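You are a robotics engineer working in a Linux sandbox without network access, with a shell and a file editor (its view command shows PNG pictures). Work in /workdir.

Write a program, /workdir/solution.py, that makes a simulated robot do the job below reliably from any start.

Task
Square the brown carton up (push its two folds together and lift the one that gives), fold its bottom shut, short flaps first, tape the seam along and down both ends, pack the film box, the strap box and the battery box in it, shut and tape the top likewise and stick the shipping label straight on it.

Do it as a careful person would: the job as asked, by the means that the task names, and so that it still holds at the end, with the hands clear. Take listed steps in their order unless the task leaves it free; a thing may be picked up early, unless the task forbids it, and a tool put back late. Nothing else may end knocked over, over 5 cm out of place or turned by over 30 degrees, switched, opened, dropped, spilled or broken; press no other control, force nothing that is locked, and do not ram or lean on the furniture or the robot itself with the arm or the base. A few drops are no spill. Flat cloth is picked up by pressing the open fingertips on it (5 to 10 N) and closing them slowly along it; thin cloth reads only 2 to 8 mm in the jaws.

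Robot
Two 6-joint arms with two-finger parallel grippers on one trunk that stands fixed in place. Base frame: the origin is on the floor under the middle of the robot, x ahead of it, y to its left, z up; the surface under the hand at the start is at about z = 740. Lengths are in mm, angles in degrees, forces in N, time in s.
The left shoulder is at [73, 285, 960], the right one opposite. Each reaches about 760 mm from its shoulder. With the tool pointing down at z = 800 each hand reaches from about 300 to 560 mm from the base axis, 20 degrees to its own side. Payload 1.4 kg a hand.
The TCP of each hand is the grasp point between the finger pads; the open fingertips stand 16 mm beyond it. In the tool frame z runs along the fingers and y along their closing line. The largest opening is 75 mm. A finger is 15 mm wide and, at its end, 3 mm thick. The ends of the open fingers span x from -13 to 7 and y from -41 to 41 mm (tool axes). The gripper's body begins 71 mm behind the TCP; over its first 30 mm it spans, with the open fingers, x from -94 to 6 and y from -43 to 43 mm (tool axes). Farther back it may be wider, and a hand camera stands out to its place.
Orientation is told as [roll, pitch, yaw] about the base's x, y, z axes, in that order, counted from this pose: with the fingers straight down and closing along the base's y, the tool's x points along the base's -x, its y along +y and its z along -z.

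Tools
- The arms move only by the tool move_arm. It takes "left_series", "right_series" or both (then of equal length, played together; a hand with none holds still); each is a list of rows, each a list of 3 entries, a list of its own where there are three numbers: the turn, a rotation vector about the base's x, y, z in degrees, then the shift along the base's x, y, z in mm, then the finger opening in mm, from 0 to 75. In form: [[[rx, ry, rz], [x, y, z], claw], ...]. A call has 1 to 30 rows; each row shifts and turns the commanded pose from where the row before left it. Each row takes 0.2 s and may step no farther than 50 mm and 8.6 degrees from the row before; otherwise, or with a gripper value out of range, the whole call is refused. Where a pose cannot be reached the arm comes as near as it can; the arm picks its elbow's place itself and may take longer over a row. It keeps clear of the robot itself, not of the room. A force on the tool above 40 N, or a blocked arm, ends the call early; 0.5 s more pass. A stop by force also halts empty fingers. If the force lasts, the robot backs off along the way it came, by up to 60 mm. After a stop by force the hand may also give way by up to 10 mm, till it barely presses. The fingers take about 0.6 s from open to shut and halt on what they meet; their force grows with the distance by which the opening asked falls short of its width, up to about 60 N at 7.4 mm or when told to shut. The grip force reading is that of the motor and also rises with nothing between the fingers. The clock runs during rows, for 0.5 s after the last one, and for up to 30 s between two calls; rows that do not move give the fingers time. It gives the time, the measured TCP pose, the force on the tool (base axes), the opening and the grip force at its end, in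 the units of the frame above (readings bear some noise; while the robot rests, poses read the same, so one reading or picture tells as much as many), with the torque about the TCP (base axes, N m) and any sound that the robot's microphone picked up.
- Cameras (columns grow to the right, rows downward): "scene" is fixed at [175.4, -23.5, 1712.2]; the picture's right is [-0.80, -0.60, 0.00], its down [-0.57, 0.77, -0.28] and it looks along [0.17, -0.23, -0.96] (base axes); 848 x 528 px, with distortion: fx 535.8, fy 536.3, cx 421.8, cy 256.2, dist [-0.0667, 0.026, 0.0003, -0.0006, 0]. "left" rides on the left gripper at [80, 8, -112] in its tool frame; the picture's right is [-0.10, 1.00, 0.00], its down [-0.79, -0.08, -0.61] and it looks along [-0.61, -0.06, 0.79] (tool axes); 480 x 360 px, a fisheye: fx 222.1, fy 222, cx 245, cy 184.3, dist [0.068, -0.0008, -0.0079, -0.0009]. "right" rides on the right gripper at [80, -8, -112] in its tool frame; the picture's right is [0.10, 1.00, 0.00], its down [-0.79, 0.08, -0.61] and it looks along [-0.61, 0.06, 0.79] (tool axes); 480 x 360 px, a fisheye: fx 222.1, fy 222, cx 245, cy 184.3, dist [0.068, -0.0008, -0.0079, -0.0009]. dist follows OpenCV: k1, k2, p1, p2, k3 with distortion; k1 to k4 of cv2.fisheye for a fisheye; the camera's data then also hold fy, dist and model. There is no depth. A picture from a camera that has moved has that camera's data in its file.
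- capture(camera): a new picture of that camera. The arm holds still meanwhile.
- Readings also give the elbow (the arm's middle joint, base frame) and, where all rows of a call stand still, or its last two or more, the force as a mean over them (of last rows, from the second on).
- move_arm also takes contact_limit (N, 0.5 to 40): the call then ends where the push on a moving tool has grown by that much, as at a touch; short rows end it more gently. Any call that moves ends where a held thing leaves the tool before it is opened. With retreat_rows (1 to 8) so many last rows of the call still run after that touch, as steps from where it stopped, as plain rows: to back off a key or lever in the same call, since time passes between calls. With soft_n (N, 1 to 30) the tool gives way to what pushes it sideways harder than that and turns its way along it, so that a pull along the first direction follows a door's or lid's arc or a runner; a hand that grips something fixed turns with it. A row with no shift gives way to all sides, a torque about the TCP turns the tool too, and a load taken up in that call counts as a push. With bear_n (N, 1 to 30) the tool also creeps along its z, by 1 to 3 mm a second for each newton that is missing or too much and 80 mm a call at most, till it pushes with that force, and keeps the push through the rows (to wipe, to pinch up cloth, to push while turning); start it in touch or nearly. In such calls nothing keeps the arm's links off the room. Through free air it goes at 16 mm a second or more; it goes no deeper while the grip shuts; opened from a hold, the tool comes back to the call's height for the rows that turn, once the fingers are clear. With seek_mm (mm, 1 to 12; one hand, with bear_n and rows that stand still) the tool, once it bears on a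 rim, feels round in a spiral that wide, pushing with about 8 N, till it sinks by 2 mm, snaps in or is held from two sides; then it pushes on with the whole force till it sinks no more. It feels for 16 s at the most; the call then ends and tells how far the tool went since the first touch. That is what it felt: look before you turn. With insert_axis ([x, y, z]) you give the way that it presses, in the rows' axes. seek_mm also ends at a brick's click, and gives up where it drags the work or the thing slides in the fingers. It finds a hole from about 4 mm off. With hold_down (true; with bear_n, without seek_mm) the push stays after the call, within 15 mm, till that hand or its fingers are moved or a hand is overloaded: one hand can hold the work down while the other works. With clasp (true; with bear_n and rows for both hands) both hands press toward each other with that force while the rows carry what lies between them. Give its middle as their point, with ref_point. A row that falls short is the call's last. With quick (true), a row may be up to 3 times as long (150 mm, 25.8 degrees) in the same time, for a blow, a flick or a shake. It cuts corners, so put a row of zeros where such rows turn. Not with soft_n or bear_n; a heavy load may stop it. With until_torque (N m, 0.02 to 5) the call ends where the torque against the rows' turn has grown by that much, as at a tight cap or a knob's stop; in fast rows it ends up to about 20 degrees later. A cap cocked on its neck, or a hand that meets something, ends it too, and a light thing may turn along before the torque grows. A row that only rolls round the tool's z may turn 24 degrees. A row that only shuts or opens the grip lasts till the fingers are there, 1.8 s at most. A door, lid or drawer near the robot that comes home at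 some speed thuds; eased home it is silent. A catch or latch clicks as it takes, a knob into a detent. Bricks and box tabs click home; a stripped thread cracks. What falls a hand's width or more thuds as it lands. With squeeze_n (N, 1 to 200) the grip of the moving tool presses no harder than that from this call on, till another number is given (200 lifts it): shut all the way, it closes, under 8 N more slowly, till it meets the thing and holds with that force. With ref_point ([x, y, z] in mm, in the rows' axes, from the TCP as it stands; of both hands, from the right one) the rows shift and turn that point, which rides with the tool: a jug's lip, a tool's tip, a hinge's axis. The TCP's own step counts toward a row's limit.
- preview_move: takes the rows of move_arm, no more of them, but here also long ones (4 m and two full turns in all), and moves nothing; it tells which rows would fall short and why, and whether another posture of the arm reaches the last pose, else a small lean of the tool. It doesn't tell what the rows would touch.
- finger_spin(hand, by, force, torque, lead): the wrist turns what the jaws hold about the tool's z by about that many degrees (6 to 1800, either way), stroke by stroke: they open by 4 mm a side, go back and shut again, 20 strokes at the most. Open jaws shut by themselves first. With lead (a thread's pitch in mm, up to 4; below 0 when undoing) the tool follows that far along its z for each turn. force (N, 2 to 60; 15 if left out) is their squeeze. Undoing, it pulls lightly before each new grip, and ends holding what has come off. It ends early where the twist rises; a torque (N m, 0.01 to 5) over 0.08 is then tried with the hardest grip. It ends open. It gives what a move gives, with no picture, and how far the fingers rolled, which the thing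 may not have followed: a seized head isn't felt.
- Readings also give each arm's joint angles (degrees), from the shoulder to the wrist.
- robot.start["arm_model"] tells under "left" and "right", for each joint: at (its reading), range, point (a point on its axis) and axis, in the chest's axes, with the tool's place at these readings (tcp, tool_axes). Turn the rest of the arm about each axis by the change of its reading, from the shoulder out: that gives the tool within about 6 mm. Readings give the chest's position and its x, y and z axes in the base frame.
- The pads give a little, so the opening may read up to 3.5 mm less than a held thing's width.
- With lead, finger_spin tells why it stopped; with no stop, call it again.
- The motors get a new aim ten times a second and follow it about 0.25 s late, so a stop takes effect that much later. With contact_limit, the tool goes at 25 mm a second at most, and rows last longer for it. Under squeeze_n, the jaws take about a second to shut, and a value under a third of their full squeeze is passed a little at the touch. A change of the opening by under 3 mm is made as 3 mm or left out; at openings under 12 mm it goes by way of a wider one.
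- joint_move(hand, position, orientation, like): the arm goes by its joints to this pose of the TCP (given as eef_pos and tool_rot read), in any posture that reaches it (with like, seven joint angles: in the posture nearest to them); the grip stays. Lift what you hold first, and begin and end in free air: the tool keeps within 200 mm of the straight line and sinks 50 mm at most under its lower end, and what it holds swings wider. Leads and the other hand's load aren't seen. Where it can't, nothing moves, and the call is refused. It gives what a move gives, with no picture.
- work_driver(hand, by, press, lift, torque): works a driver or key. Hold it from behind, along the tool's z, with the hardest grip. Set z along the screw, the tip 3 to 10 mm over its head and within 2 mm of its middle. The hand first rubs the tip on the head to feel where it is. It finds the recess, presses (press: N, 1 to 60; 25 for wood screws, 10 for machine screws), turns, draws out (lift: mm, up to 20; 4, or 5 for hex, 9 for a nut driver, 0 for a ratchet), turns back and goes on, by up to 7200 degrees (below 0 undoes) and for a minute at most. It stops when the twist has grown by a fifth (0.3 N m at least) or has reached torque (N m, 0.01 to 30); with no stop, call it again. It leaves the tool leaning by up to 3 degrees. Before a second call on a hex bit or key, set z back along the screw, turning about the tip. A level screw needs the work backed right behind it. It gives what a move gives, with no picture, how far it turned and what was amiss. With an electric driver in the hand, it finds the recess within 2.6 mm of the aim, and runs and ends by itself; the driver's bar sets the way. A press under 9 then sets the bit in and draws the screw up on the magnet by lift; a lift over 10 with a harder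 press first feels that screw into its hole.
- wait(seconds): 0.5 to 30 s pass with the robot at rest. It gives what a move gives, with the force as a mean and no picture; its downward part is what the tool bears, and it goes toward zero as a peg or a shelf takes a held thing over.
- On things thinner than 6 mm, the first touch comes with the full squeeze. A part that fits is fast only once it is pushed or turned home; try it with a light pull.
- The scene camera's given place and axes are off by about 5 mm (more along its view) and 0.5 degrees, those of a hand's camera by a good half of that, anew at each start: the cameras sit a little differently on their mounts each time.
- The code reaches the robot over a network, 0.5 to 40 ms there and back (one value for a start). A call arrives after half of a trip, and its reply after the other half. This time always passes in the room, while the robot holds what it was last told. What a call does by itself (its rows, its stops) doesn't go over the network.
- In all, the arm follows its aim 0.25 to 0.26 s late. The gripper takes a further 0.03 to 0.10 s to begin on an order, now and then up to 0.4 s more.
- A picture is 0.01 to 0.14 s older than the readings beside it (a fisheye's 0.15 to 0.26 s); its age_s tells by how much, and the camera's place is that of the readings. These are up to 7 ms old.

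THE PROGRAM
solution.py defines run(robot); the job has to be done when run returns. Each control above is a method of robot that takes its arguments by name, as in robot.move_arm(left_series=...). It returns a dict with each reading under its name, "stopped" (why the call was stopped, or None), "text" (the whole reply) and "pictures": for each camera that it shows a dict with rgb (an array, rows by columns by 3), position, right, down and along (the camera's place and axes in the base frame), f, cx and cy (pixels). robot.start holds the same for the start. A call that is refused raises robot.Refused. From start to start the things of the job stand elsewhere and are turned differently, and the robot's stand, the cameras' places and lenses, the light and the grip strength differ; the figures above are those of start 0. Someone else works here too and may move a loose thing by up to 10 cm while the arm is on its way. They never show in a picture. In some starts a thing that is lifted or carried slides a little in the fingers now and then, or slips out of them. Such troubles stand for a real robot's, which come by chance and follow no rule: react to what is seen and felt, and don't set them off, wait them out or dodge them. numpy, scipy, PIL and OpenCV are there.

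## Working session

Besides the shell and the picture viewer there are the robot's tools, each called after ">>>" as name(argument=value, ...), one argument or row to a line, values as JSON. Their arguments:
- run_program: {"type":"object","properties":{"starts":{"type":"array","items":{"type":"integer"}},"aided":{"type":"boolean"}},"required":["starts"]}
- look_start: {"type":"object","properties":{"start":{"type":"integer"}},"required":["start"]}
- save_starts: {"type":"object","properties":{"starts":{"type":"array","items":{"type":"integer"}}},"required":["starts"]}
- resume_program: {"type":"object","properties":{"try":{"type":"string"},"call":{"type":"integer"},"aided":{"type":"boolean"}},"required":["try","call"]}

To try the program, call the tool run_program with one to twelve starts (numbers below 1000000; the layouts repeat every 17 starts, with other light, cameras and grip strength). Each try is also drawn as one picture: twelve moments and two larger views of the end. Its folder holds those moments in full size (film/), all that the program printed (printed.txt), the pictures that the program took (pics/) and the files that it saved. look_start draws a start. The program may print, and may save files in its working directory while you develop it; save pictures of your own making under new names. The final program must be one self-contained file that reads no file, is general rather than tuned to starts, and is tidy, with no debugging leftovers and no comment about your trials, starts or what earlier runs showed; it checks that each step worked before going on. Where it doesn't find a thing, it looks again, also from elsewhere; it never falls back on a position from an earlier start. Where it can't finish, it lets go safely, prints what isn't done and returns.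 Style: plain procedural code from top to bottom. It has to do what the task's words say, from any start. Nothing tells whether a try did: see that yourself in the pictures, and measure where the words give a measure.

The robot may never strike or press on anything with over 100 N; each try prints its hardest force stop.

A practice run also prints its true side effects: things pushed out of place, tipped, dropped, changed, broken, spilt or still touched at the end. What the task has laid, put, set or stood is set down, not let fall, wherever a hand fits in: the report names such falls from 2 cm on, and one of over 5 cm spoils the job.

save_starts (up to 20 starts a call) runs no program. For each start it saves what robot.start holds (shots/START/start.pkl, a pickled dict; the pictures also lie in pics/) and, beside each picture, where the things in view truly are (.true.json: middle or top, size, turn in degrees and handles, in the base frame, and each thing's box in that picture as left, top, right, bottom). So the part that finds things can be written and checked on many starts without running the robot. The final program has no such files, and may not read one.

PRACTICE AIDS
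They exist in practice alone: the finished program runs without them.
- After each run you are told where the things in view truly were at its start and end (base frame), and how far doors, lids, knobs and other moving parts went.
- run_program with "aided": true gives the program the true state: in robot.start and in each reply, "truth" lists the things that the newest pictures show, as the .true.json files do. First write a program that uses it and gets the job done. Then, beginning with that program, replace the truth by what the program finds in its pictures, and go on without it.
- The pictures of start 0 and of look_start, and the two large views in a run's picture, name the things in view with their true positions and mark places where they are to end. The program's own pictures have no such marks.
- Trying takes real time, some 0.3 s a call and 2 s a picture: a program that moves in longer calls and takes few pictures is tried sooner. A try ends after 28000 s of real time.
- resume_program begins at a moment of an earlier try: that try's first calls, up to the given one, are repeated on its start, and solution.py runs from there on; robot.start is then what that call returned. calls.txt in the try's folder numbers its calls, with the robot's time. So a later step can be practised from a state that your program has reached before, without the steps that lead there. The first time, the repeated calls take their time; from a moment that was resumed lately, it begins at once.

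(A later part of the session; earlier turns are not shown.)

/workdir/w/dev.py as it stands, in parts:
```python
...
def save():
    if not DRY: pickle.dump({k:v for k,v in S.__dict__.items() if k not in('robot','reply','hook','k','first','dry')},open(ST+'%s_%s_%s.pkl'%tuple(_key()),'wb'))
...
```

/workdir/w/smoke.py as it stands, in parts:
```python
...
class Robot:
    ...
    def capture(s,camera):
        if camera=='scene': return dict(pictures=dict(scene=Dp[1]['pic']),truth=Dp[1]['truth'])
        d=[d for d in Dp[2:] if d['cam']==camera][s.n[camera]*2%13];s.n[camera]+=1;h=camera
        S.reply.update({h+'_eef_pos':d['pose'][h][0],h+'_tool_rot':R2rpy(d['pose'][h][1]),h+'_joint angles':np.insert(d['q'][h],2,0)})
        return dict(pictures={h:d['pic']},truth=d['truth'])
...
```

View /workdir/runs/138_start539/film.png

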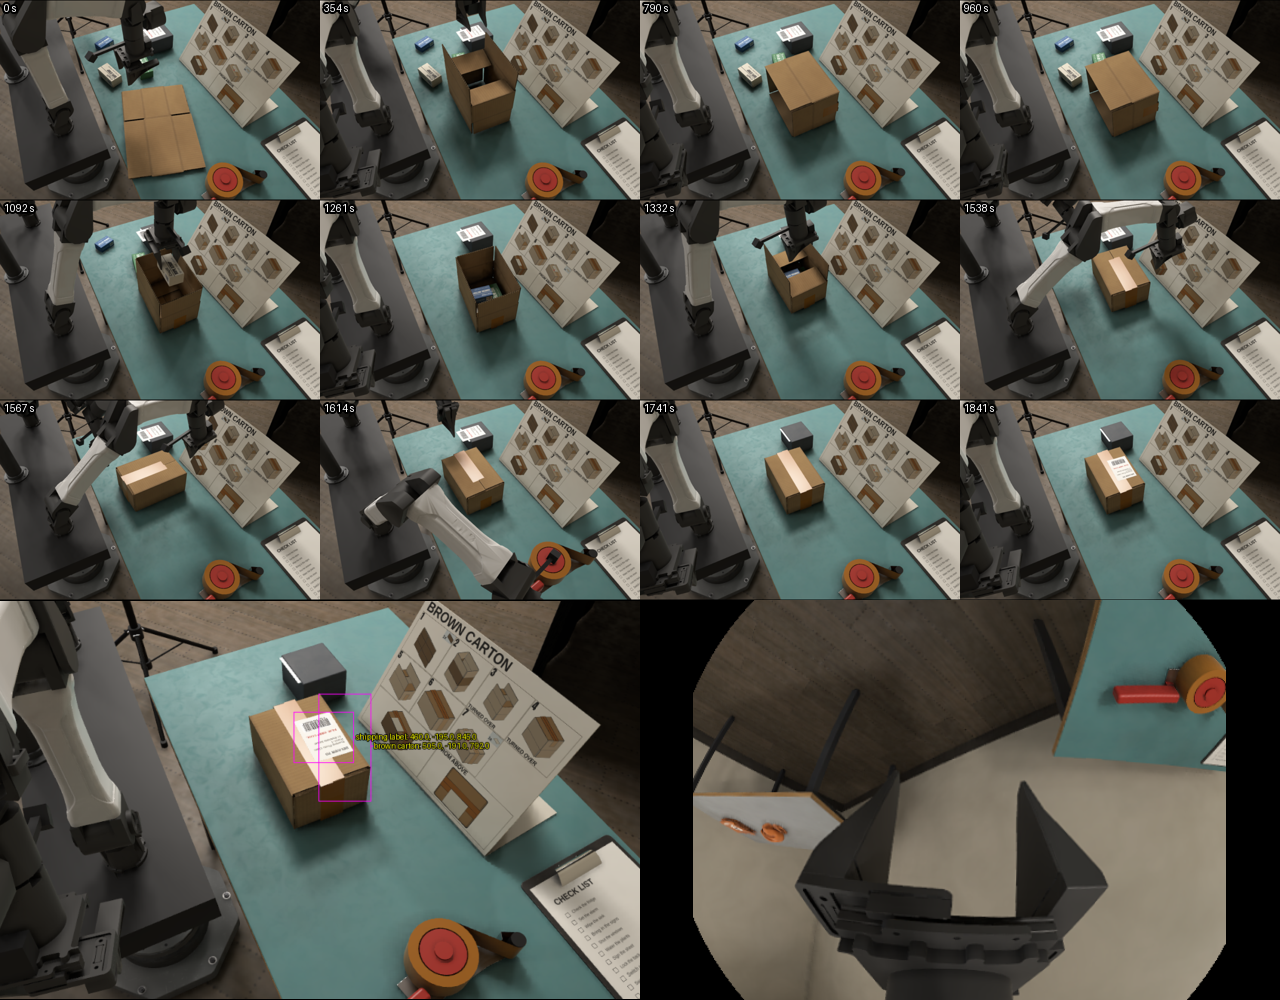

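View /workdir/w/ends138.png

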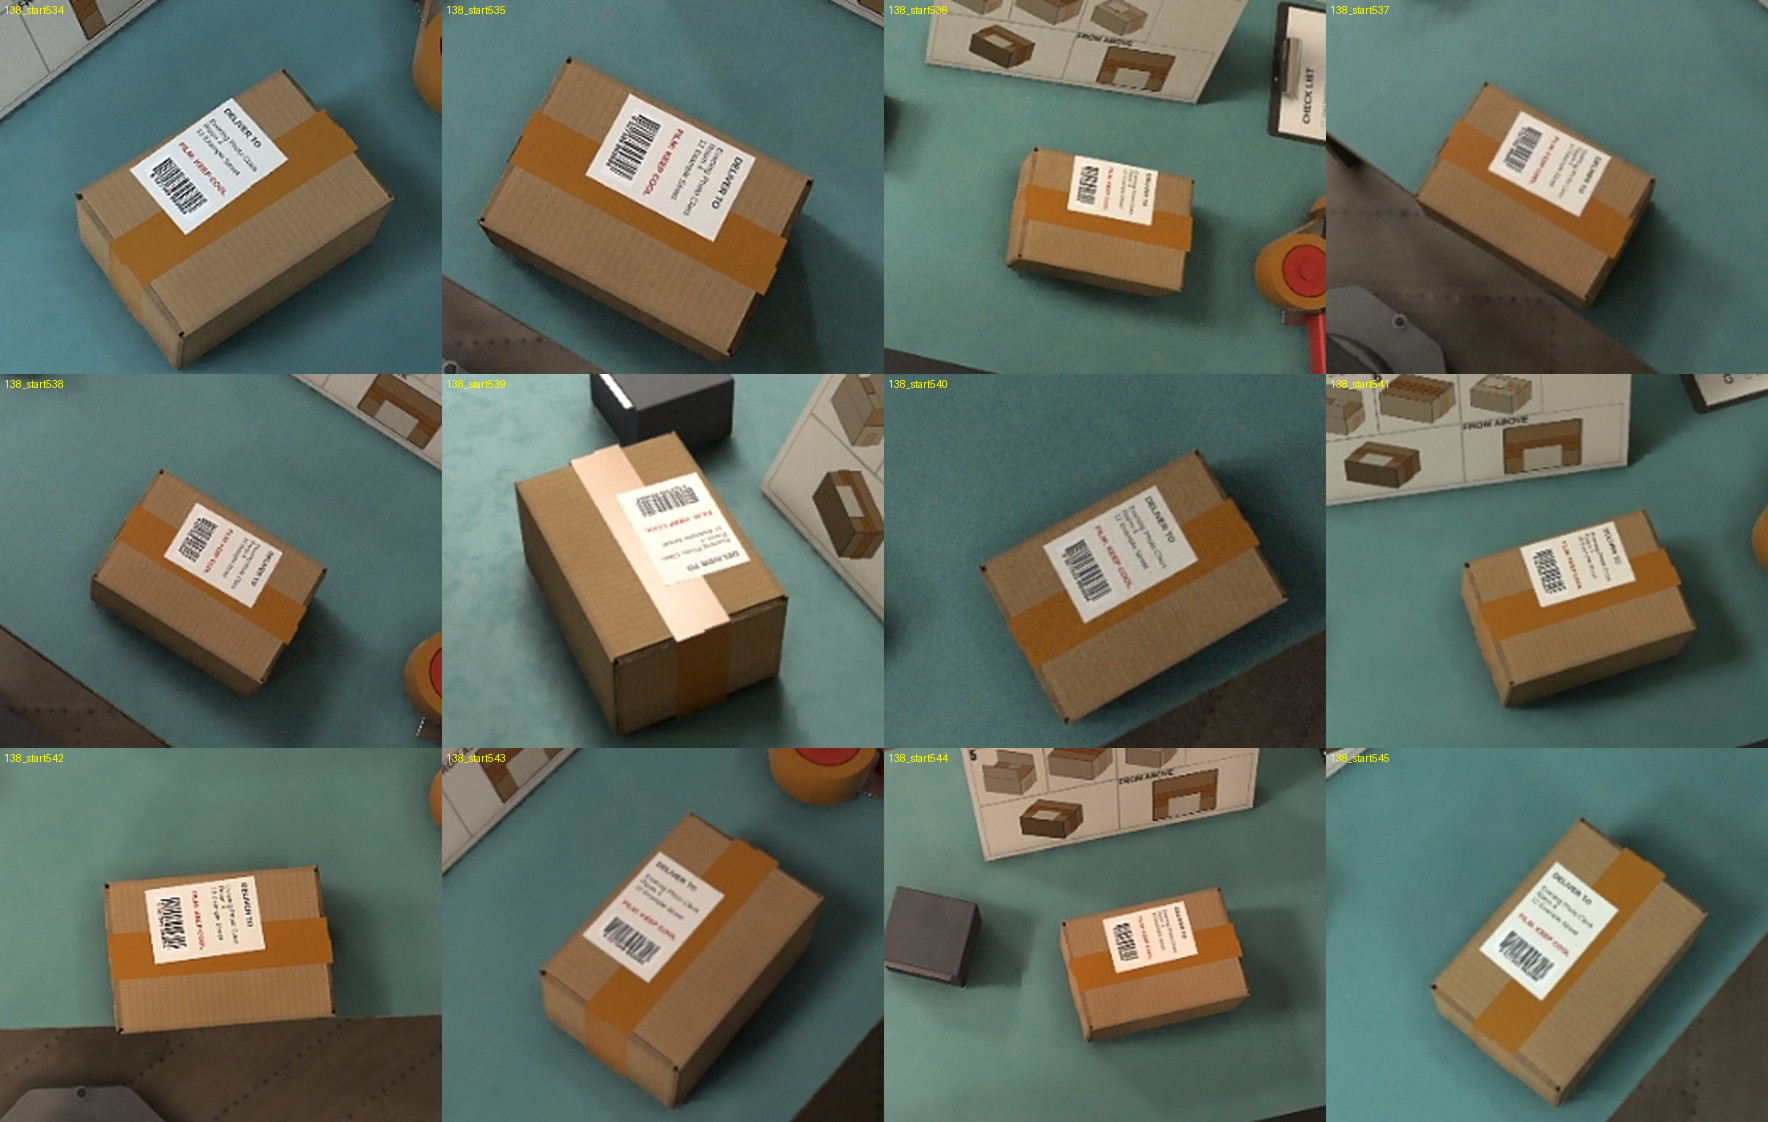

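```bash
cd /workdir; awk '$2>700 && $2<1010' runs/138_start539/calls.txt | tr '\n' ';'; echo; ls runs/138_start539/pics | tr '\n' ' '; echo; sed -n '/^def clasp_pose/,/^def tilt_over/p' solution.py | head -10; grep -n "def carry_clasped" solution.py; sed -n '1545,1637p' solution.py
```

```text
315 701.9 s move_arm;316 703.4 s move_arm;317 703.4 s capture;318 705.8 s move_arm;319 707.2 s move_arm;320 708.3 s move_arm;321 712.2 s move_arm;322 712.2 s capture;323 719.7 s move_arm;324 721.5 s move_arm;325 723.4 s move_arm;326 723.4 s capture;327 725.1 s move_arm;328 727.5 s move_arm;329 732.3 s move_arm;330 735.0 s move_arm;331 737.0 s move_arm;332 738.5 s move_arm;333 740.0 s move_arm;334 746.6 s move_arm;335 747.9 s move_arm;336 747.9 s capture;337 751.8 s move_arm;338 753.3 s move_arm;339 753.4 s capture;340 755.8 s move_arm;341 757.3 s move_arm;342 758.8 s move_arm;343 760.2 s move_arm;344 766.7 s move_arm;345 768.8 s move_arm;346 771.3 s move_arm;347 771.3 s capture;348 773.1 s move_arm;349 773.8 s joint_move;350 774.5 s joint_move;351 775.9 s move_arm;352 777.2 s move_arm;353 778.5 s move_arm;354 779.9 s move_arm;355 781.8 s move_arm;356 788.4 s move_arm;357 790.1 s move_arm;358 790.1 s capture;359 794.0 s move_arm;360 795.5 s move_arm;361 795.5 s capture;362 797.9 s move_arm;363 799.5 s move_arm;364 801.0 s move_arm;365 802.5 s move_arm;366 809.1 s move_arm;367 811.0 s move_arm;368 813.6 s move_arm;369 813.6 s capture;370 815.3 s move_arm;371 816.1 s joint_move;372 816.8 s joint_move;373 818.1 s move_arm;374 819.5 s move_arm;375 820.8 s move_arm;376 822.1 s move_arm;377 824.1 s move_arm;378 830.7 s move_arm;379 832.4 s move_arm;380 832.5 s capture;381 836.3 s move_arm;382 837.9 s move_arm;383 837.9 s capture;384 840.3 s move_arm;385 841.8 s move_arm;386 843.3 s move_arm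;387 844.8 s move_arm;388 851.5 s move_arm;389 853.5 s move_arm;390 856.1 s move_arm;391 856.1 s capture;392 857.8 s move_arm;393 858.6 s joint_move;394 859.3 s joint_move;395 860.6 s move_arm;396 862.0 s move_arm;397 863.3 s move_arm;398 864.7 s move_arm;399 866.7 s move_arm;400 873.4 s move_arm;401 875.2 s move_arm;402 875.3 s capture;403 879.1 s move_arm;404 880.7 s move_arm;405 880.7 s capture;406 883.1 s move_arm;407 884.6 s move_arm;408 886.1 s move_arm;409 887.5 s move_arm;410 894.0 s move_arm;411 896.0 s move_arm;412 898.6 s move_arm;413 898.6 s capture;414 900.3 s move_arm;415 901.1 s joint_move;416 901.8 s joint_move;417 903.1 s move_arm;418 904.5 s move_arm;419 905.8 s move_arm;420 907.1 s move_arm;421 909.1 s move_arm;422 915.6 s move_arm;423 917.4 s move_arm;424 917.4 s capture;425 921.3 s move_arm;426 922.8 s move_arm;427 922.8 s capture;428 925.2 s move_arm;429 926.7 s move_arm;430 928.3 s move_arm;431 929.6 s move_arm;432 936.4 s move_arm;433 938.4 s move_arm;434 941.3 s move_arm;435 941.3 s capture;436 943.1 s move_arm;437 943.8 s joint_move;438 944.6 s joint_move;439 945.9 s move_arm;440 947.2 s move_arm;441 948.6 s move_arm;442 949.9 s move_arm;443 951.8 s move_arm;444 958.4 s move_arm;445 960.1 s move_arm;446 960.1 s capture;447 964.0 s move_arm;448 965.5 s move_arm;449 965.5 s capture;450 967.9 s move_arm;451 969.5 s move_arm;452 971.0 s move_arm;453 972.5 s move_arm;454 979.1 s move_arm;455 981.0 s move_arm;456 983.5 s move_arm;457 983.6 s capture;458 985.2 s move_arm;459 987.5 s move_arm;460 992.0 s move_arm;461 994.2 s move_arm;462 996.1 s move_arm;463 997.6 s move_arm;464 999.4 s move_arm;465 1006.1 s move_arm;466 1007.5 s move_arm;467 1007.5 s capture;
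000_left.json 000_left.png 000_right.json 000_right.png 000_scene.json 000_scene.png 003_scene.json 003_scene.png 004_scene.json 004_scene.png 005_scene.json 005_scene.png 011_left.json 011_left.png 016_left.json 016_left.png 021_left.json 021_left.png 027_left.json 027_left.png 032_left.json 032_left.png 040_right.json 040_right.png 046_right.json 046_right.png 051_right.json 051_right.png 056_right.json 056_right.png 061_right.json 061_right.png 064_scene.json 064_scene.png 066_scene.json 066_scene.png 070_left.json 070_left.png 076_right.json 076_right.png 081_right.json 081_right.png 083_scene.json 083_scene.png 086_scene.json 086_scene.png 093_scene.json 093_scene.png 097_scene.json 097_scene.png 104_scene.json 104_scene.png 109_scene.json 109_scene.png 139_scene.json 139_scene.png 142_right.json 142_right.png 144_scene.json 144_scene.png 145_scene.json 145_scene.png 148_left.json 148_left.png 153_scene.json 153_scene.png 169_scene.json 169_scene.png 170_scene.json 170_scene.png 174_scene.json 174_scene.png 185_scene.json 185_scene.png 189_scene.json 189_scene.png 204_scene.json 204_scene.png 208_scene.json 208_scene.png 223_scene.json 223_scene.png 226_right.json 226_right.png 228_scene.json 228_scene.png 232_right.json 232_right.png 237_right.json 237_right.png 240_right.json 240_right.png 245_scene.json 245_scene.png 249_right.json 249_right.png 261_scene.json 261_scene.png 264_right.json 264_right.png 285_scene.json 285_scene.png 289_scene.json 289_scene.png 296_scene.json 296_scene.png 297_scene.json 297_scene.png 301_scene.json 301_scene.png 307_scene.json 307_scene.png 308_scene.json 308_scene.png 312_right.json 312_right.png 317_right.json 317_right.png 320_right.json 320_right.png 324_scene.json 324_scene.png 327_right.json 327_right.png 348_scene.json 348_scene.png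 351_scene.json 351_scene.png 356_scene.json 356_scene.png 360_scene.json 360_scene.png 370_scene.json 370_scene.png 373_scene.json 373_scene.png 381_scene.json 381_scene.png 392_scene.json 392_scene.png 395_scene.json 395_scene.png 403_scene.json 403_scene.png 414_scene.json 414_scene.png 417_scene.json 417_scene.png 425_scene.json 425_scene.png 436_scene.json 436_scene.png 439_scene.json 439_scene.png 447_scene.json 447_scene.png 458_scene.json 458_scene.png 461_scene.json 461_scene.png 469_scene.json 469_scene.png 480_scene.json 480_scene.png 483_scene.json 483_scene.png 491_scene.json 491_scene.png 501_scene.json 501_scene.png 504_scene.json 504_scene.png 510_scene.json 510_scene.png 511_scene.json 511_scene.png 512_scene.json 512_scene.png 515_left.json 515_left.png 521_right.json 521_right.png 527_scene.json 527_scene.png 528_scene.json 528_scene.png 531_left.json 531_left.png 537_right.json 537_right.png 544_scene.json 544_scene.png 551_scene.json 551_scene.png 552_scene.json 552_scene.png 555_left.json 555_left.png 561_left.json 561_left.png 575_scene.json 575_scene.png 578_left.json 578_left.png 583_right.json 583_right.png 590_scene.json 590_scene.png 597_scene.json 597_scene.png 598_scene.json 598_scene.png 601_left.json 601_left.png 607_right.json 607_right.png 614_scene.json 614_scene.png 621_scene.json 621_scene.png 625_scene.json 625_scene.png 635_scene.json 635_scene.png 636_scene.json 636_scene.png 640_scene.json 640_scene.png 649_scene.json 649_scene.png 652_scene.json 652_scene.png 657_scene.json 657_scene.png 672_scene.json 672_scene.png 676_scene.json 676_scene.png 690_scene.json 690_scene.png 694_right.json 694_right.png 699_right.json 699_right.png 702_right.json 702_right.png 706_scene.json 706_scene.png 710_right.json 710_right.png 720_scene.json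 720_scene.png 723_right.json 723_right.png 742_scene.json 742_scene.png 746_scene.json 746_scene.png 752_scene.json 752_scene.png 753_scene.json 753_scene.png 757_scene.json 757_scene.png 763_scene.json 763_scene.png 764_scene.json 764_scene.png 768_right.json 768_right.png 773_right.json 773_right.png 776_right.json 776_right.png 780_scene.json 780_scene.png 783_right.json 783_right.png 802_scene.json 802_scene.png 805_right.json 805_right.png 807_scene.json 807_scene.png 810_left.json 810_left.png 814_right.json 814_right.png 818_right.json 818_right.png 822_left.json 822_left.png 827_left.json 827_left.png 836_scene.json 836_scene.png 837_scene.json 837_scene.png 841_scene.json 841_scene.png 844_right.json 844_right.png 856_scene.json 856_scene.png 859_right.json 859_right.png 864_right.json 864_right.png 880_right.json 880_right.png 
1588:def carry_clasped(path, half, push):
    finally:
        put_gun_down()
    S.flaps.update(far=90, near=90)
    S.gun_astray = False


def pushers(place, half, lever, out=0, up=0):
    """A shut hand on the carton's far side and one on its near side, set to turn it clockwise."""
    Z, middle = Rz(place[2]), vec(*place[:2], S.hinge - 33 + up)
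    arm = Z @ vec(half + out, -lever, 0)
    ways = [eased('left', tip(middle - arm, rpy(0, -52, place[2] / 9 - 66 - k) @ Rz(k - 45 - place[2] / 2), claw=0))
            for k in range(0, 25, 2)]
    return dict(left=next((way for way in ways if off_trunk(way) > 15), ways[-1]),
                right=eased('right', at(middle + arm, Z @ DOWN, (7, 0, 16), claw=0)))


def turn_quarter(done, half, lever):
    """Turns the carton on by a quarter, from a yaw of about -done."""
    goal = S.work - (0, 0, done + 90)
    see_standing()
    if S.carton[2] - goal[2] > 35:
        start = S.carton + (0, 0, done)
        end = vec(*np.clip(goal, start - 25, start + 25)[:2], -90)
        approach(**pushers(start, half, lever, 25, 70))
        S.carton = (start + end) / 2 - (0, 0, done)
        way = [pushers(place, half, lever) for place in np.linspace(start, end, 7)]
        move(speed=12, rest=1, **together(pushers(start, half, lever, 25), *way))
        move(speed=15, **together(pushers(end, half, lever, 25), pushers(end, half, lever, 25, 80)))
        S.carton = end - (0, 0, done)
        see_standing()
    check(S.carton[2] - goal[2] < 35, 'it has not turned')
    stand_at(goal)
    S.carton = S.carton + (0, 0, 2 * done)


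# ------------------------------------------------------------------ moving it and turning it over
def clasp(h, middle, yaw, pitch, dip, half, push=0):
    """The shut fingers against the wall on their side, half a carton's breadth from its middle."""
    outside = Rz(yaw) @ vec(0, SIDE[h], 0)
    R = Rz(yaw) @ Ry(pitch) @ frame(vec(0, -SIDE[h] * cos(dip), -sin(dip)), x=(-1, 0, 0))
    return tip(middle + (half + 2) * outside, R, -push * outside, 0)


def carry_clasped(path, half, push):
    """Both hands clasp the carton and go through a row of middles, yaws and tilts.
    An arm that gives too far is stopped as blocked, so after a stop they clasp more gently."""
    def freedom(h, pitch, dip):
        return min(leeway(h, clasp(h, middle, yaw, pitch + tilt, dip, half + 10)) for middle, yaw, tilt in path)

    def both(middle, yaw, tilt, out=0, push=0):
        return {h: clasp(h, middle, yaw, pitch + tilt, dip, half + out, push) for h, (pitch, dip) in holding.items()}

    postures = [(pitch, dip) for pitch in range(-90, 30, 5) for dip in (35, 45, 55)]
    holding = {h: max(postures, key=lambda posture: freedom(h, *posture)) for h in HANDS}
    soft = max(softness(h, way, vec(0, 1, 0)) for h, way in both(*path[0]).items())
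    push = min(push, S.clasp_give / soft)
    (middle, yaw, tilt), (end, last_yaw, last_tilt) = path[0], path[-1]
    approach(**both(middle + 60 * UP, yaw, last_tilt / 6, 45))
    move(speed=15, **both(*path[0], 25))
    try:
        move(speed=8, rest=2, **together(both(*path[0]), both(*path[0], 0, push)))
        move(speed=10, turn=4, rest=4, **together(*[both(*stage, 0, push) for stage in path[1:-1]]))
        move(speed=8, rest=1, **both(*path[-1], 0, push))
    except Trouble:
        S.clasp_give = max(push * soft - 7, 48)
        raise
    move(speed=8, rest=1, **together(both(*path[-1], 0, 2), both(*path[-1], 25)))
    move(speed=20, **both(end + 50 * UP, last_yaw, last_tilt * 2 / 3, 60))


def astray(goal):
    return (abs(S.carton - goal) > (24, 24, 10)).any()


def slide_to(goal, z):
    """Slides the carton to a goal at which it stands lengthwise or crosswise, holding it at height z."""
    path = [(vec(x, y, z), yaw - goal[2], 0) for x, y, yaw in np.linspace(S.carton, goal, 4)]
    carry_clasped(path, HALF_WIDTH if goal[2] % 180 else HALF_LENGTH, 8.5)
    S.carton = goal


def stand_at(goal):
    if astray(goal):
        slide_to(goal, S.hinge - 45)
        see_standing()
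        check(not astray(goal), 'it has not come along')


def back_to_work_place():
    see_standing()
    stand_at(S.work)
```

```bash
cd /workdir; cat > solution.py <<'EOF'
from PIL import Image
def run(robot):
    print(robot.start['text'][:1500])
    for cam in ('scene', 'left', 'right'):
        r = robot.capture(camera=cam)
EOF
sed -n '/^def work_place/,/^def at_box/p' w/sol_v12.py; sed -n '/^def move(/,/^def [a-z_]*(/p' w/sol_v12.py; sed -n '/^def approach(/,/^def [a-z_]*(/p' w/sol_v12.py;  sed -n '/^def let_go(/,$p' w/sol_v12.py
```

```text
def work_place(wanted=(430, -180)):
    """Where, near the wanted place, the carton can stand and turn freely, with both hands reaching it."""
    def merit(place):
        ways = [('left', at_short_flap('left', place, -25, 55, 25)), ('left', at_short_flap('left', place, 22, -34, 8)),
                ('left', at_long_flap(place, 1, 0)), ('right', at_roller(place, -150, -40, 108)),
                ('left', clasp('left', vec(*place[:2], 792), 0, 0, 50, 124))]
        reach = min(leeway(h, way) for h, way in ways)
        lying = frame_of(place, TABLE)(block(np.linspace(-125, 100, 6), (-HALF_LENGTH, HALF_LENGTH), (0,)))
        free = min(room(vec(*place[:2], TABLE)[None]) - 145, room(lying) - 20, 10)
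        return min(free, reach) - np.hypot(*(place[:2] - wanted)) / 12

    distances = {max(min(x, S.edges[0] + 240), S.edges[0] + 95, 400) for x in range(400, 451, 10)}
    return max((vec(x, y, 0) for x in distances for y in range(-180, -330, -10)), key=merit)


# ------------------------------------------------------------------ packing
def at_box(name, place, lean=0, off=0, roll=0, up=0, claw=None):
def move(speed=30, turn=6, rest=0, swing=False, options={}, **ways):
    """Takes each hand through its waypoints, in straight lines or (swing) by its joints.
    Speed and turn are per row."""
    ways = {h: [w] if isinstance(w, tuple) else list(w) for h, w in ways.items()}
    rows = {h: [] for h in ways}
    sent = dict(S.sent)
    for k in range(max(map(len, ways.values()))):
        goal = {h: w[min(k, len(w) - 1)] for h, w in ways.items()}
        ends = {h: (ik(h, *S.aim[h][:2])[0], ik(h, *goal[h][:2])[0]) for h in ways}
        n = max(rows_needed(S.aim[h], goal[h], speed, turn) for h in ways)
        if swing:
            n = max([n] + [int(abs(b - a).max() / turn) for a, b in ends.values()])
        for h in ways:
            S.claw[h] = S.claw[h] if goal[h][3] is None else float(goal[h][3])
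        for t in np.arange(1, n + 1) / n:
            step = {}
            for h in ways:
                a, b = ends[h]
                q = a + (b - a) * t if swing else ik(h, *between(S.aim[h], goal[h], t))[0]
                step[h] = command(h, q, S.aim[h][2] + (goal[h][2] - S.aim[h][2]) * t)
            parts = max(rows_needed(sent[h], step[h], 48, 8.3) for h in ways)
            for h in ways:
                rows[h] += [(*between(sent[h], step[h], (i + 1) / parts), S.claw[h]) for i in range(parts)]
            sent.update(step)
        S.aim.update(goal)
    for h in ways:
        rows[h] += rows[h][-1:] * rest
    play(rows, options)


def play(rows, options):
def approach(**ways):
    """Brings hands close to the carton, and makes sure that it is still in its place."""
    travel(**ways)
    more = bare(without(take('scene'), 'tape gun')) - S.bare
    check(more < 0.04, 'the carton has moved')


def packed():
def let_go():
    """Opens the hands that are down at the work, draws them back and parks the arms."""
    for _ in range(3):
        with suppress(Trouble, S.robot.Refused):
            for h in HANDS:
                S.load[h] = None
                if S.aim[h][0][2] < S.height - 5 and not (h == 'left' and S.label_roll):
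                    move(rest=2, options=dict(squeeze_n=200), **{h: shifted(h, 0, min(width(h) + 20, 75))})
                    move(speed=15, **{h: eased(h, shifted(h, 15 * UP - 45 * S.aim[h][1][:, 2]))})
            return park()


def run(robot):
    start_arms(robot)
    S.teal, S.things, S.lies, S.glanced, S.carton = {}, {}, {}, {}, vec(430, -160, 0)
    S.fetched, S.label_roll, S.gun_astray, S.caught, S.clasp_give = None, None, True, False, 66
    for number, (what, step, *arguments) in enumerate(STEPS):
        for attempt in range(6):
            try:
                step(*arguments)
                break
            except (Trouble, robot.Refused) as trouble:
                print('Trying to %s: %s.' % (what, trouble))
                let_go()
        else:
            print('Not done: %s.' % '; '.join(step[0] for step in STEPS[number:]))
            return
    park()
    print('The carton is packed, taped and labelled.')
```

>>> resume_program(
  try="138_start539",
  call=348,
)

```text
start 539: the program ran to its end; ended at 773 s after 3 calls; force stops 1, the hardest at 40 N; side effects: none; picture: runs/139_start539/film.png
truly, at the start (base frame, mm): brown carton middle [387.0, -297.0, 742.0], turned -107.0 degrees; film box middle [430.0, -77.0, 759.0], turned -96.0 degrees; brown carton inside top [345.0, -283.0, 818.0], turned -107.0 degrees; strap box middle [286.0, -63.0, 760.0], turned 106.0 degrees; battery box middle [329.0, 142.0, 755.0], turned -158.0 degrees; shipping label middle [528.0, 49.0, 815.0], turned -89.0 degrees; brown carton left bottom flap middle [317.0, -238.0, 748.0], turned to 0.0 degrees (shut 90.0, open 0.0); brown carton front bottom flap middle [302.0, -270.0, 742.0], turned to 0.0 degrees (shut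 90.0, open 0.0); brown carton left wall middle [398.0, -263.0, 748.0], turned to 2.0 degrees (shut 90.0, open 0.0); brown carton back bottom flap middle [258.0, -413.0, 751.0], turned to 0.0 degrees (shut 90.0, open 0.0); brown carton back wall middle [343.0, -440.0, 751.0], turned to 178.0 degrees (shut 90.0, open 0.0); brown carton left top flap middle [479.0, -288.0, 748.0], turned to 0.0 degrees (shut 90.0, open 0.0); brown carton front top flap middle [472.0, -323.0, 742.0], turned to 0.0 degrees (shut 90.0, open 0.0); brown carton right bottom flap middle [251.0, -448.0, 744.0], turned to -0.0 degrees (shut 90.0, open 0.0); brown carton right wall middle [332.0, -473.0, 744.0], turned to 2.0 degrees (shut 90.0, open 0.0); brown carton back top flap middle [427.0, -466.0, 751.0], turned to 0.0 degrees (shut 90.0, open 0.0)
truly, at the end (base frame, mm): brown carton middle [450.0, -288.0, 742.0], turned 90.0 degrees; film box middle [424.0, -66.0, 759.0], turned -103.0 degrees; strap box middle [286.0, -63.0, 760.0], turned 106.0 degrees; battery box middle [329.0, 142.0, 755.0], turned -158.0 degrees; shipping label middle [528.0, 49.0, 815.0], turned -89.0 degrees; brown carton left top flap middle [365.0, -396.0, 819.0], turned to 0.1 degrees (shut 90.0, open 0.0); brown carton right wall middle [450.0, -173.0, 819.0], turned to 87.4 degrees (shut 90.0, open 0.0); brown carton left wall middle [450.0, -396.0, 819.0], turned to 87.4 degrees (shut 90.0, open 0.0); brown carton right top flap middle [365.0, -173.0, 818.0], turned to -0.0 degrees (shut 90.0, open 0.0); brown carton front top flap middle [361.0, -288.0, 743.0], turned to 1.3 degrees (shut 90.0, open 0.0); brown carton back wall middle [450.0, -281.0, 895.0], turned to 92.6 degrees (shut 90.0, open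 0.0); brown carton back top flap middle [361.0, -281.0, 895.0], turned to 0.1 degrees (shut 90.0, open 0.0); brown carton back bottom flap middle [501.0, -281.0, 857.0], turned to 89.3 degrees (shut 90.0, open 0.0); brown carton front bottom flap middle [500.0, -288.0, 780.0], turned to 90.3 degrees (shut 90.0, open 0.0); label feeder middle [554.0, 50.0, 777.0], turned -89.0 degrees; red tape gun middle [413.0, -660.0, 769.0], turned 11.0 degrees
truly, parts that move: brown carton left bottom flap turns from 90 (shut) to 0 (open) degrees: 0 at the start, 0 to 161.6 on the way, 93.9 at the end; brown carton front bottom flap turns from 90 (shut) to 0 (open) degrees: 0 at the start, -1.5 to 90.4 on the way, 90.3 at the end; brown carton left wall turns from 90 (shut) to 0 (open) degrees: 2 at the start, 2 to 135 on the way, 87.4 at the end; brown carton back bottom flap turns from 90 (shut) to 0 (open) degrees: 0 at the start, -11.3 to 89.6 on the way, 89.3 at the end; brown carton back wall turns from 90 (shut) to 0 (open) degrees: 178 at the start, 45 to 178 on the way, 92.6 at the end; brown carton left top flap turns from 90 (shut) to 0 (open) degrees: 0 at the start, 0 to 0.1 on the way, 0.1 at the end; brown carton front top flap turns from 90 (shut) to 0 (open) degrees: 0 at the start, -1.1 to 7.8 on the way, 1.3 at the end; brown carton right bottom flap turns from 90 (shut) to 0 (open) degrees: -0 at the start, -0 to 160.1 on the way, 93.6 at the end
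time: 773.1
left_eef_pos: [417.8, -126.2, 842.6]
left_tool_rot: [-77.8, -80.7, 20.2]
left_wrist_force: [1.5, -1.0, -2.6]
left_torque: [0.26, 0.1, 0.01]
left_width: 0.0
left_grasp_force: 36.3
left_joint angles: [45.8, 50.7, 0.0, 120.4, -79.1, 78.1, 8.7]
left_elbow: [216.1, 139.0, 1127.0]
right_eef_pos: [396.3, -431.0, 812.2]
right_tool_rot: [46.2, -71.8, -13.6]
right_wrist_force: [0.4, 2.1, -4.4]
right_torque: [0.02, 0.02, 0.02]
right_width: 0.0
right_grasp_force: 38.4
right_joint angles: [-46.3, 33.6, 0.0, 136.6, -27.1, 15.7, -38.6]
right_elbow: [175.0, -420.0, 1180.1]
left joints allow a turn about the tool's z of: [120.0, -100.0]
right joints allow a turn about the tool's z of: [170.0, -80.0]
chest position: [0.1, 0.0, 959.9]
chest axes: [[1.0, 0.0, 0.0], [0.0, 1.0, 0.0], [0.0, 0.0, 1.0]]
stops so far: 3, the hardest at 40 N
stopped in row 5 (left hand): the force on the tool passed its limit at 40 N (the readings are from after the stop); the commanded pose is now the measured one
```

```bash
cd /workdir; cp w/sol_v12.py solution.py; ls runs | tail -2
```

```text
138_start545
139_start539
```

```bash
cd /workdir/w; ls ../runs/139_start539/pics | tail -8; python3 - <<'EOF'
from PIL import Image
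import glob
fs=sorted(glob.glob('../runs/139_start539/pics/*.png'))[-3:]
print(fs)
ims=[Image.open(f) for f in fs]
W=sum(i.width for i in ims);H=max(i.height for i in ims)
o=Image.new('RGB',(W,H));x=0
for i in ims:o.paste(i,(x,0));x+=i.width
o.save('a.png')
EOF
sed -n '/^def room(/,/^def [a-z_]*(/p' sol_v12.py; sed -n '/^def leeway(/,/^def [a-z_]*(/p' sol_v12.py; grep -n "room(" sol_v12.py
```

```text
397_scene.json
397_scene.png
398_left.json
398_left.png
399_right.json
399_right.png
['../runs/139_start539/pics/397_scene.png', '../runs/139_start539/pics/398_left.png', '../runs/139_start539/pics/399_right.png']
def room(points, radii=0, handled='carton'):
    """The least distance of these balls from the things on the table, but for the one that is handled."""
    least = 200
    for name, place in dict(S.things, carton=S.carton).items():
        if name != handled:
            low, high, height = BOUNDS[name]
            local = (points - vec(*place[:2], TABLE)) @ Rz(place[2])
            beyond = local - np.clip(local, (*low, 0), (*high, height))
            least = min(least, (np.linalg.norm(beyond, axis=1) - radii).min())
    return least


def off_trunk(way):
def leeway(h, way, handled='carton'):
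    """How freely a hand takes up a waypoint: mm from things, or the like from the ends of its joints."""
    q, degrees = ik(h, *way[:2])
    balls = hand_balls(75 if way[3] is None else way[3])
    points = np.vstack([way[0] + balls[:, :3] @ way[1].T, links(h, q)[0][3]])
    return min(room(points, np.r_[balls[:, 3], 48], handled), 2 * degrees + 6, off_trunk(way))


def room_at(name, place):
902:def room(points, radii=0, handled='carton'):
926:    return min(room(points, np.r_[balls[:, 3], 48], handled), 2 * degrees + 6, off_trunk(way))
933:    return room(frame_of(place, TABLE)(outline), handled=name)
996:        free = min(room(W(outline)) - 25, *[leeway(h, way) for h, way in ways], 12)
1292:        free = min(room((lying + inward)[None], 50, 'tape gun'), *reach, 15)
1696:        free = min(room(vec(*place[:2], TABLE)[None]) - 145, room(lying) - 20, 10)
```

View /workdir/w/a.png

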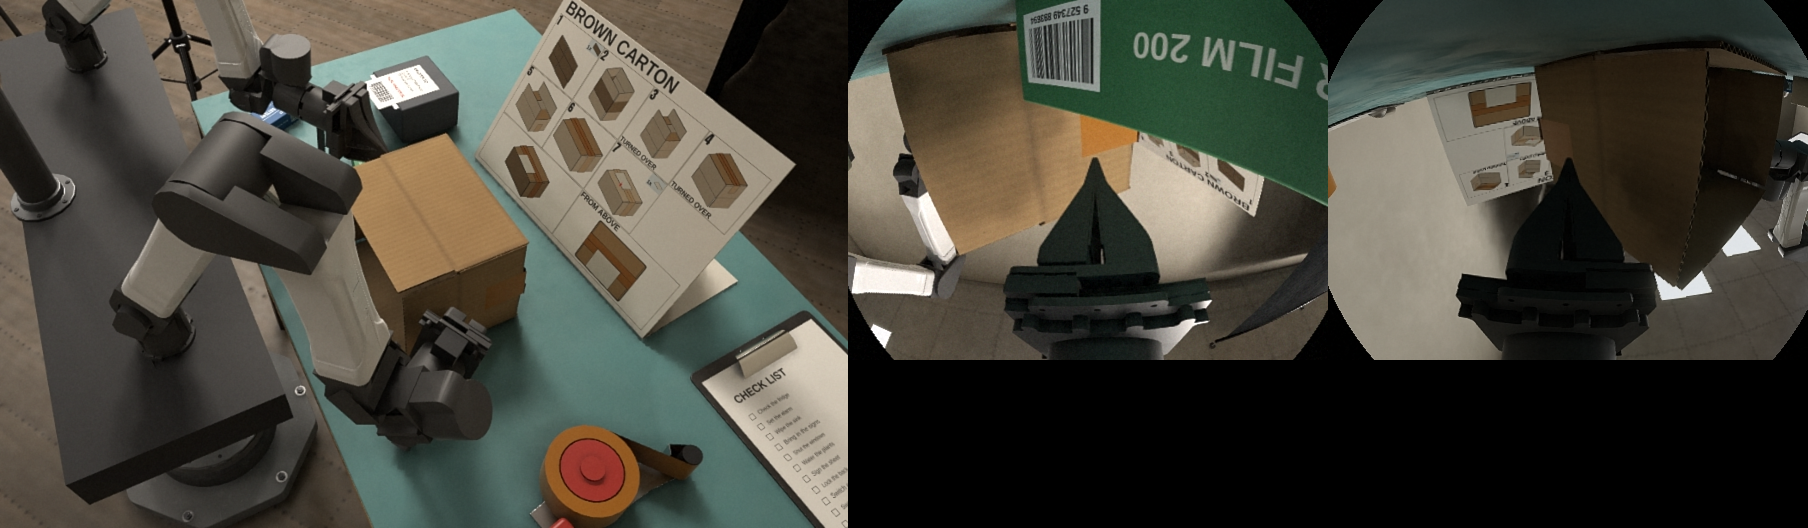

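```bash
cd /workdir/w; sed -n '/^def start_arms(/,/^def [a-z_]*(/p' sol_v12.py; sed -n '/^def hand_balls(/,/^def [a-z_]*(/p' sol_v12.py; sed -n '/^def off_trunk(/,/^def [a-z_]*(/p' sol_v12.py; grep -n -A10 "^BOUNDS" sol_v12.py; sed -n '/^def tip(/,/^def [a-z_]*(/p' sol_v12.py; sed -n '/^def ik(/,/^def [a-z_]*(/p' sol_v12.py; ls ../shots | head -50 | tr '\n' ' '; grep -n "S.things" sol_v12.py
```

```text
def start_arms(robot):
    S.robot, S.reply, S.arm = robot, robot.start, dict(DRAWING)
    S.sent, S.aim, S.drag, S.claw, S.load, S.last = {}, {}, {}, {}, {}, {}
    S.height, S.heard = 1010, []
    for h in HANDS:
        S.claw[h], S.load[h] = float(np.clip(width(h), 0, 75)), None
        take_reading(h)


def take_reading(h):
def hand_balls(claw):
    """Balls (x, y, z, radius) that cover a hand, in its tool axes."""
    finger = (-3, 8, 6), (-15, -25, 10), (-35, -55, 18)
    fingers = [(x, s * (claw / 2 + 2), z, r) for x, z, r in finger for s in (1, -1)]
    body = [(x, y, -88, 18) for x in (-78, -44, -10) for y in (-27, 27)] + [(-44, 0, -130, 40), (-44, 0, -166, 45)]
    return np.array(fingers + body + [(40, 0, -122, 8), (80, 0, -112, 20)])


def room(points, radii=0, handled='carton'):
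def off_trunk(way):
    """By how many mm a hand keeps clear of the robot's trunk."""
    balls = hand_balls(0)
    x, y, z = (way[0] + balls[:, :3] @ way[1].T).T
    return np.max([x - balls[:, 3] - 172, abs(y) - 330, z - 1000], axis=0).min()


def leeway(h, way, handled='carton'):
889:BOUNDS = {name: (-size[:2] / 2, size[:2] / 2, size[2]) for name, (colour, size) in BOXES.items()}
890:BOUNDS.update({'tape gun': ((-152, -60), (150, 62), 56), 'label': ((-57, -60), (85, 60), 75),
891-               'carton': ((-HALF_WIDTH, -HALF_LENGTH), (HALF_WIDTH, HALF_LENGTH), 181)})
892-
893-
894-def hand_balls(claw):
895-    """Balls (x, y, z, radius) that cover a hand, in its tool axes."""
896-    finger = (-3, 8, 6), (-15, -25, 10), (-35, -55, 18)
897-    fingers = [(x, s * (claw / 2 + 2), z, r) for x, z, r in finger for s in (1, -1)]
898-    body = [(x, y, -88, 18) for x in (-78, -44, -10) for y in (-27, 27)] + [(-44, 0, -130, 40), (-44, 0, -166, 45)]
899-    return np.array(fingers + body + [(40, 0, -122, 8), (80, 0, -112, 20)])
900-
def tip(p, R, push=(0, 0, 0), claw=None, side=0):
    """A waypoint for the fingertips, or with side for one of them."""
    return at(p, R, (0, side, 16), push, claw)


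def start_arms(robot):
def ik(h, p, R):
    """Joint angles for a pose, and how many degrees they keep from their ends."""
    base, tilt, zeros = S.arm[h]
    s = -SIDE[h]
    W = (p - R @ WRIST - base) @ tilt
    a = atan(W[1], W[0])
    local = Rz(-a) @ tilt.T @ R
    d = local[:, 2]
    side = np.degrees(np.arcsin(np.clip(d[1], -1, 1)))
    dip = (atan(-d[2], d[0]) + 120) % 360 - 120
    u, v = np.hypot(W[0], W[1]) - 20 - 74 * cos(dip), W[2] + 74 * sin(dip)
    D = np.hypot(u, v)
    inner = np.degrees(np.arccos(np.clip((UPPER ** 2 + FORE ** 2 - D * D) / (2 * UPPER * FORE), -1, 1)))
    lift = np.degrees(np.arccos(np.clip((UPPER ** 2 + D * D - FORE ** 2) / (2 * UPPER * D), -1, 1)))
    q2, q3 = atan(u, v) - lift, 180 - inner + BEND
    M = (Ry(dip) @ Rz(side)).T @ local @ FLANGE.T
    q = vec(s * a, q2, q3, dip - (q2 + q3 - 90), 90 + SIDE[h] * side, s * atan(M[2, 1], M[1, 1])) - zeros
    return q, min((q - Q_LOW).min(), (Q_HIGH - q).min(), (UPPER + FORE - D) * 0.8)


def margin(h, way):
0 1 10 1000 1001 1002 1003 1004 1005 1006 1007 1008 1009 1010 1011 1012 1013 1014 1015 1016 1017 1018 1019 1020 1021 1022 1023 1024 1025 1026 1027 1028 1029 1030 1031 1032 1033 1034 1035 1036 1037 1038 11 12 13 14 15 16 2 3 744:    if name not in S.things:
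748:        cv2.fillConvexPoly(mask, cv2.convexHull(project(pic, frame_of(S.things[name])(solid)).astype(np.int32)), 1)
764:            yield from (('right', S.things['tape gun']), ('right', (400, -800)))
775:            if name in BOXES and np.hypot(*(place - S.things.get(name, place))[:2]) > 250:
781:                best[name], S.things[name], S.lies[name] = quality, place, lie
791:    expected, way, pic = S.things[name], S.aim[h], glance(h)
794:        S.things[name] = place
798:    known, S.glanced[name] = (expected, S.glanced.get(name, expected)), S.things[name]
799:    return any((abs(S.things[name] - p) < (15, 15, 10)).all() for p in known)
846:    return not any(name in S.things for name in BOXES)
884:    S.gun_home = S.things['tape gun']
905:    for name, place in dict(S.things, carton=S.carton).items():
952:    place = S.things[name]
1260:    place, corners = S.things['tape gun'], SHAPES['tape gun'][S.lies['tape gun']][0][1][0]
1295:    place, corners = S.things['tape gun'], SHAPES['tape gun'][S.lies['tape gun']][1][1][0]
1315:    place = S.things['tape gun']
1326:        return across_gun(S.things['tape gun'], turn, -92, 17 if face_down else -17, 763 + up, claw=claw)
1348:    yaws = S.things['tape gun'][2] + turn, goal[2] + more + turn + 180 * face_down
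1365:    travel(right=over_handle(S.things['tape gun'], 110, 75))
1367:    place = S.things['tape gun']
1379:        place, lie = S.things['tape gun'], S.lies['tape gun']
1406:    before = S.things['tape gun']
1409:        S.gun_home, S.gun_astray = S.gun_home + S.things['tape gun'] - before, True
1411:    place, S.gun_astray = swivelled(S.things['tape gun']), True
1415:    S.things['tape gun'] = place
1424:    place = S.things['tape gun']
1536:        carry_gun(at_handle(S.things['tape gun'], 60), over_gun(S.things['tape gun']), speed=15)
1735:    size, place = BOXES[name][1], S.things[name]
1756:        place = S.things[name]
1760:    look = at_box(name, S.things[name] + (0, 0, turn), min(how[0], 15), *how[1:], 70 + max(how[0], 0) / 2, 75)
1771:            tipped = [at_box(name, S.things[name] + (0, 0, turn), *how[:2], roll, 3) for roll in (50, -50)]
1789:    S.things[name] = goal
1833:        (merit, turn, how), name = max((packing_grip(name, S.things[name]), name) for name in names)
1852:        name, turn, how = fetch_box([name for name in names if name in S.things])
1858:                set_box_down('right', name, S.things[name] + (0, 0, turn), *how)
1860:    del S.things[S.fetched]
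1879:        return at_label(S.things['label'], FEEDER, roll, along, up, slope - (along + 42) / 6 + up / 8, claw)
1905:    check(locate(take('scene'), sheet, S.things['label'], 40, 24)[1] < 0.4, 'it is still on the feeder')
1999:    S.teal, S.things, S.lies, S.glanced, S.carton = {}, {}, {}, {}, vec(430, -160, 0)
```

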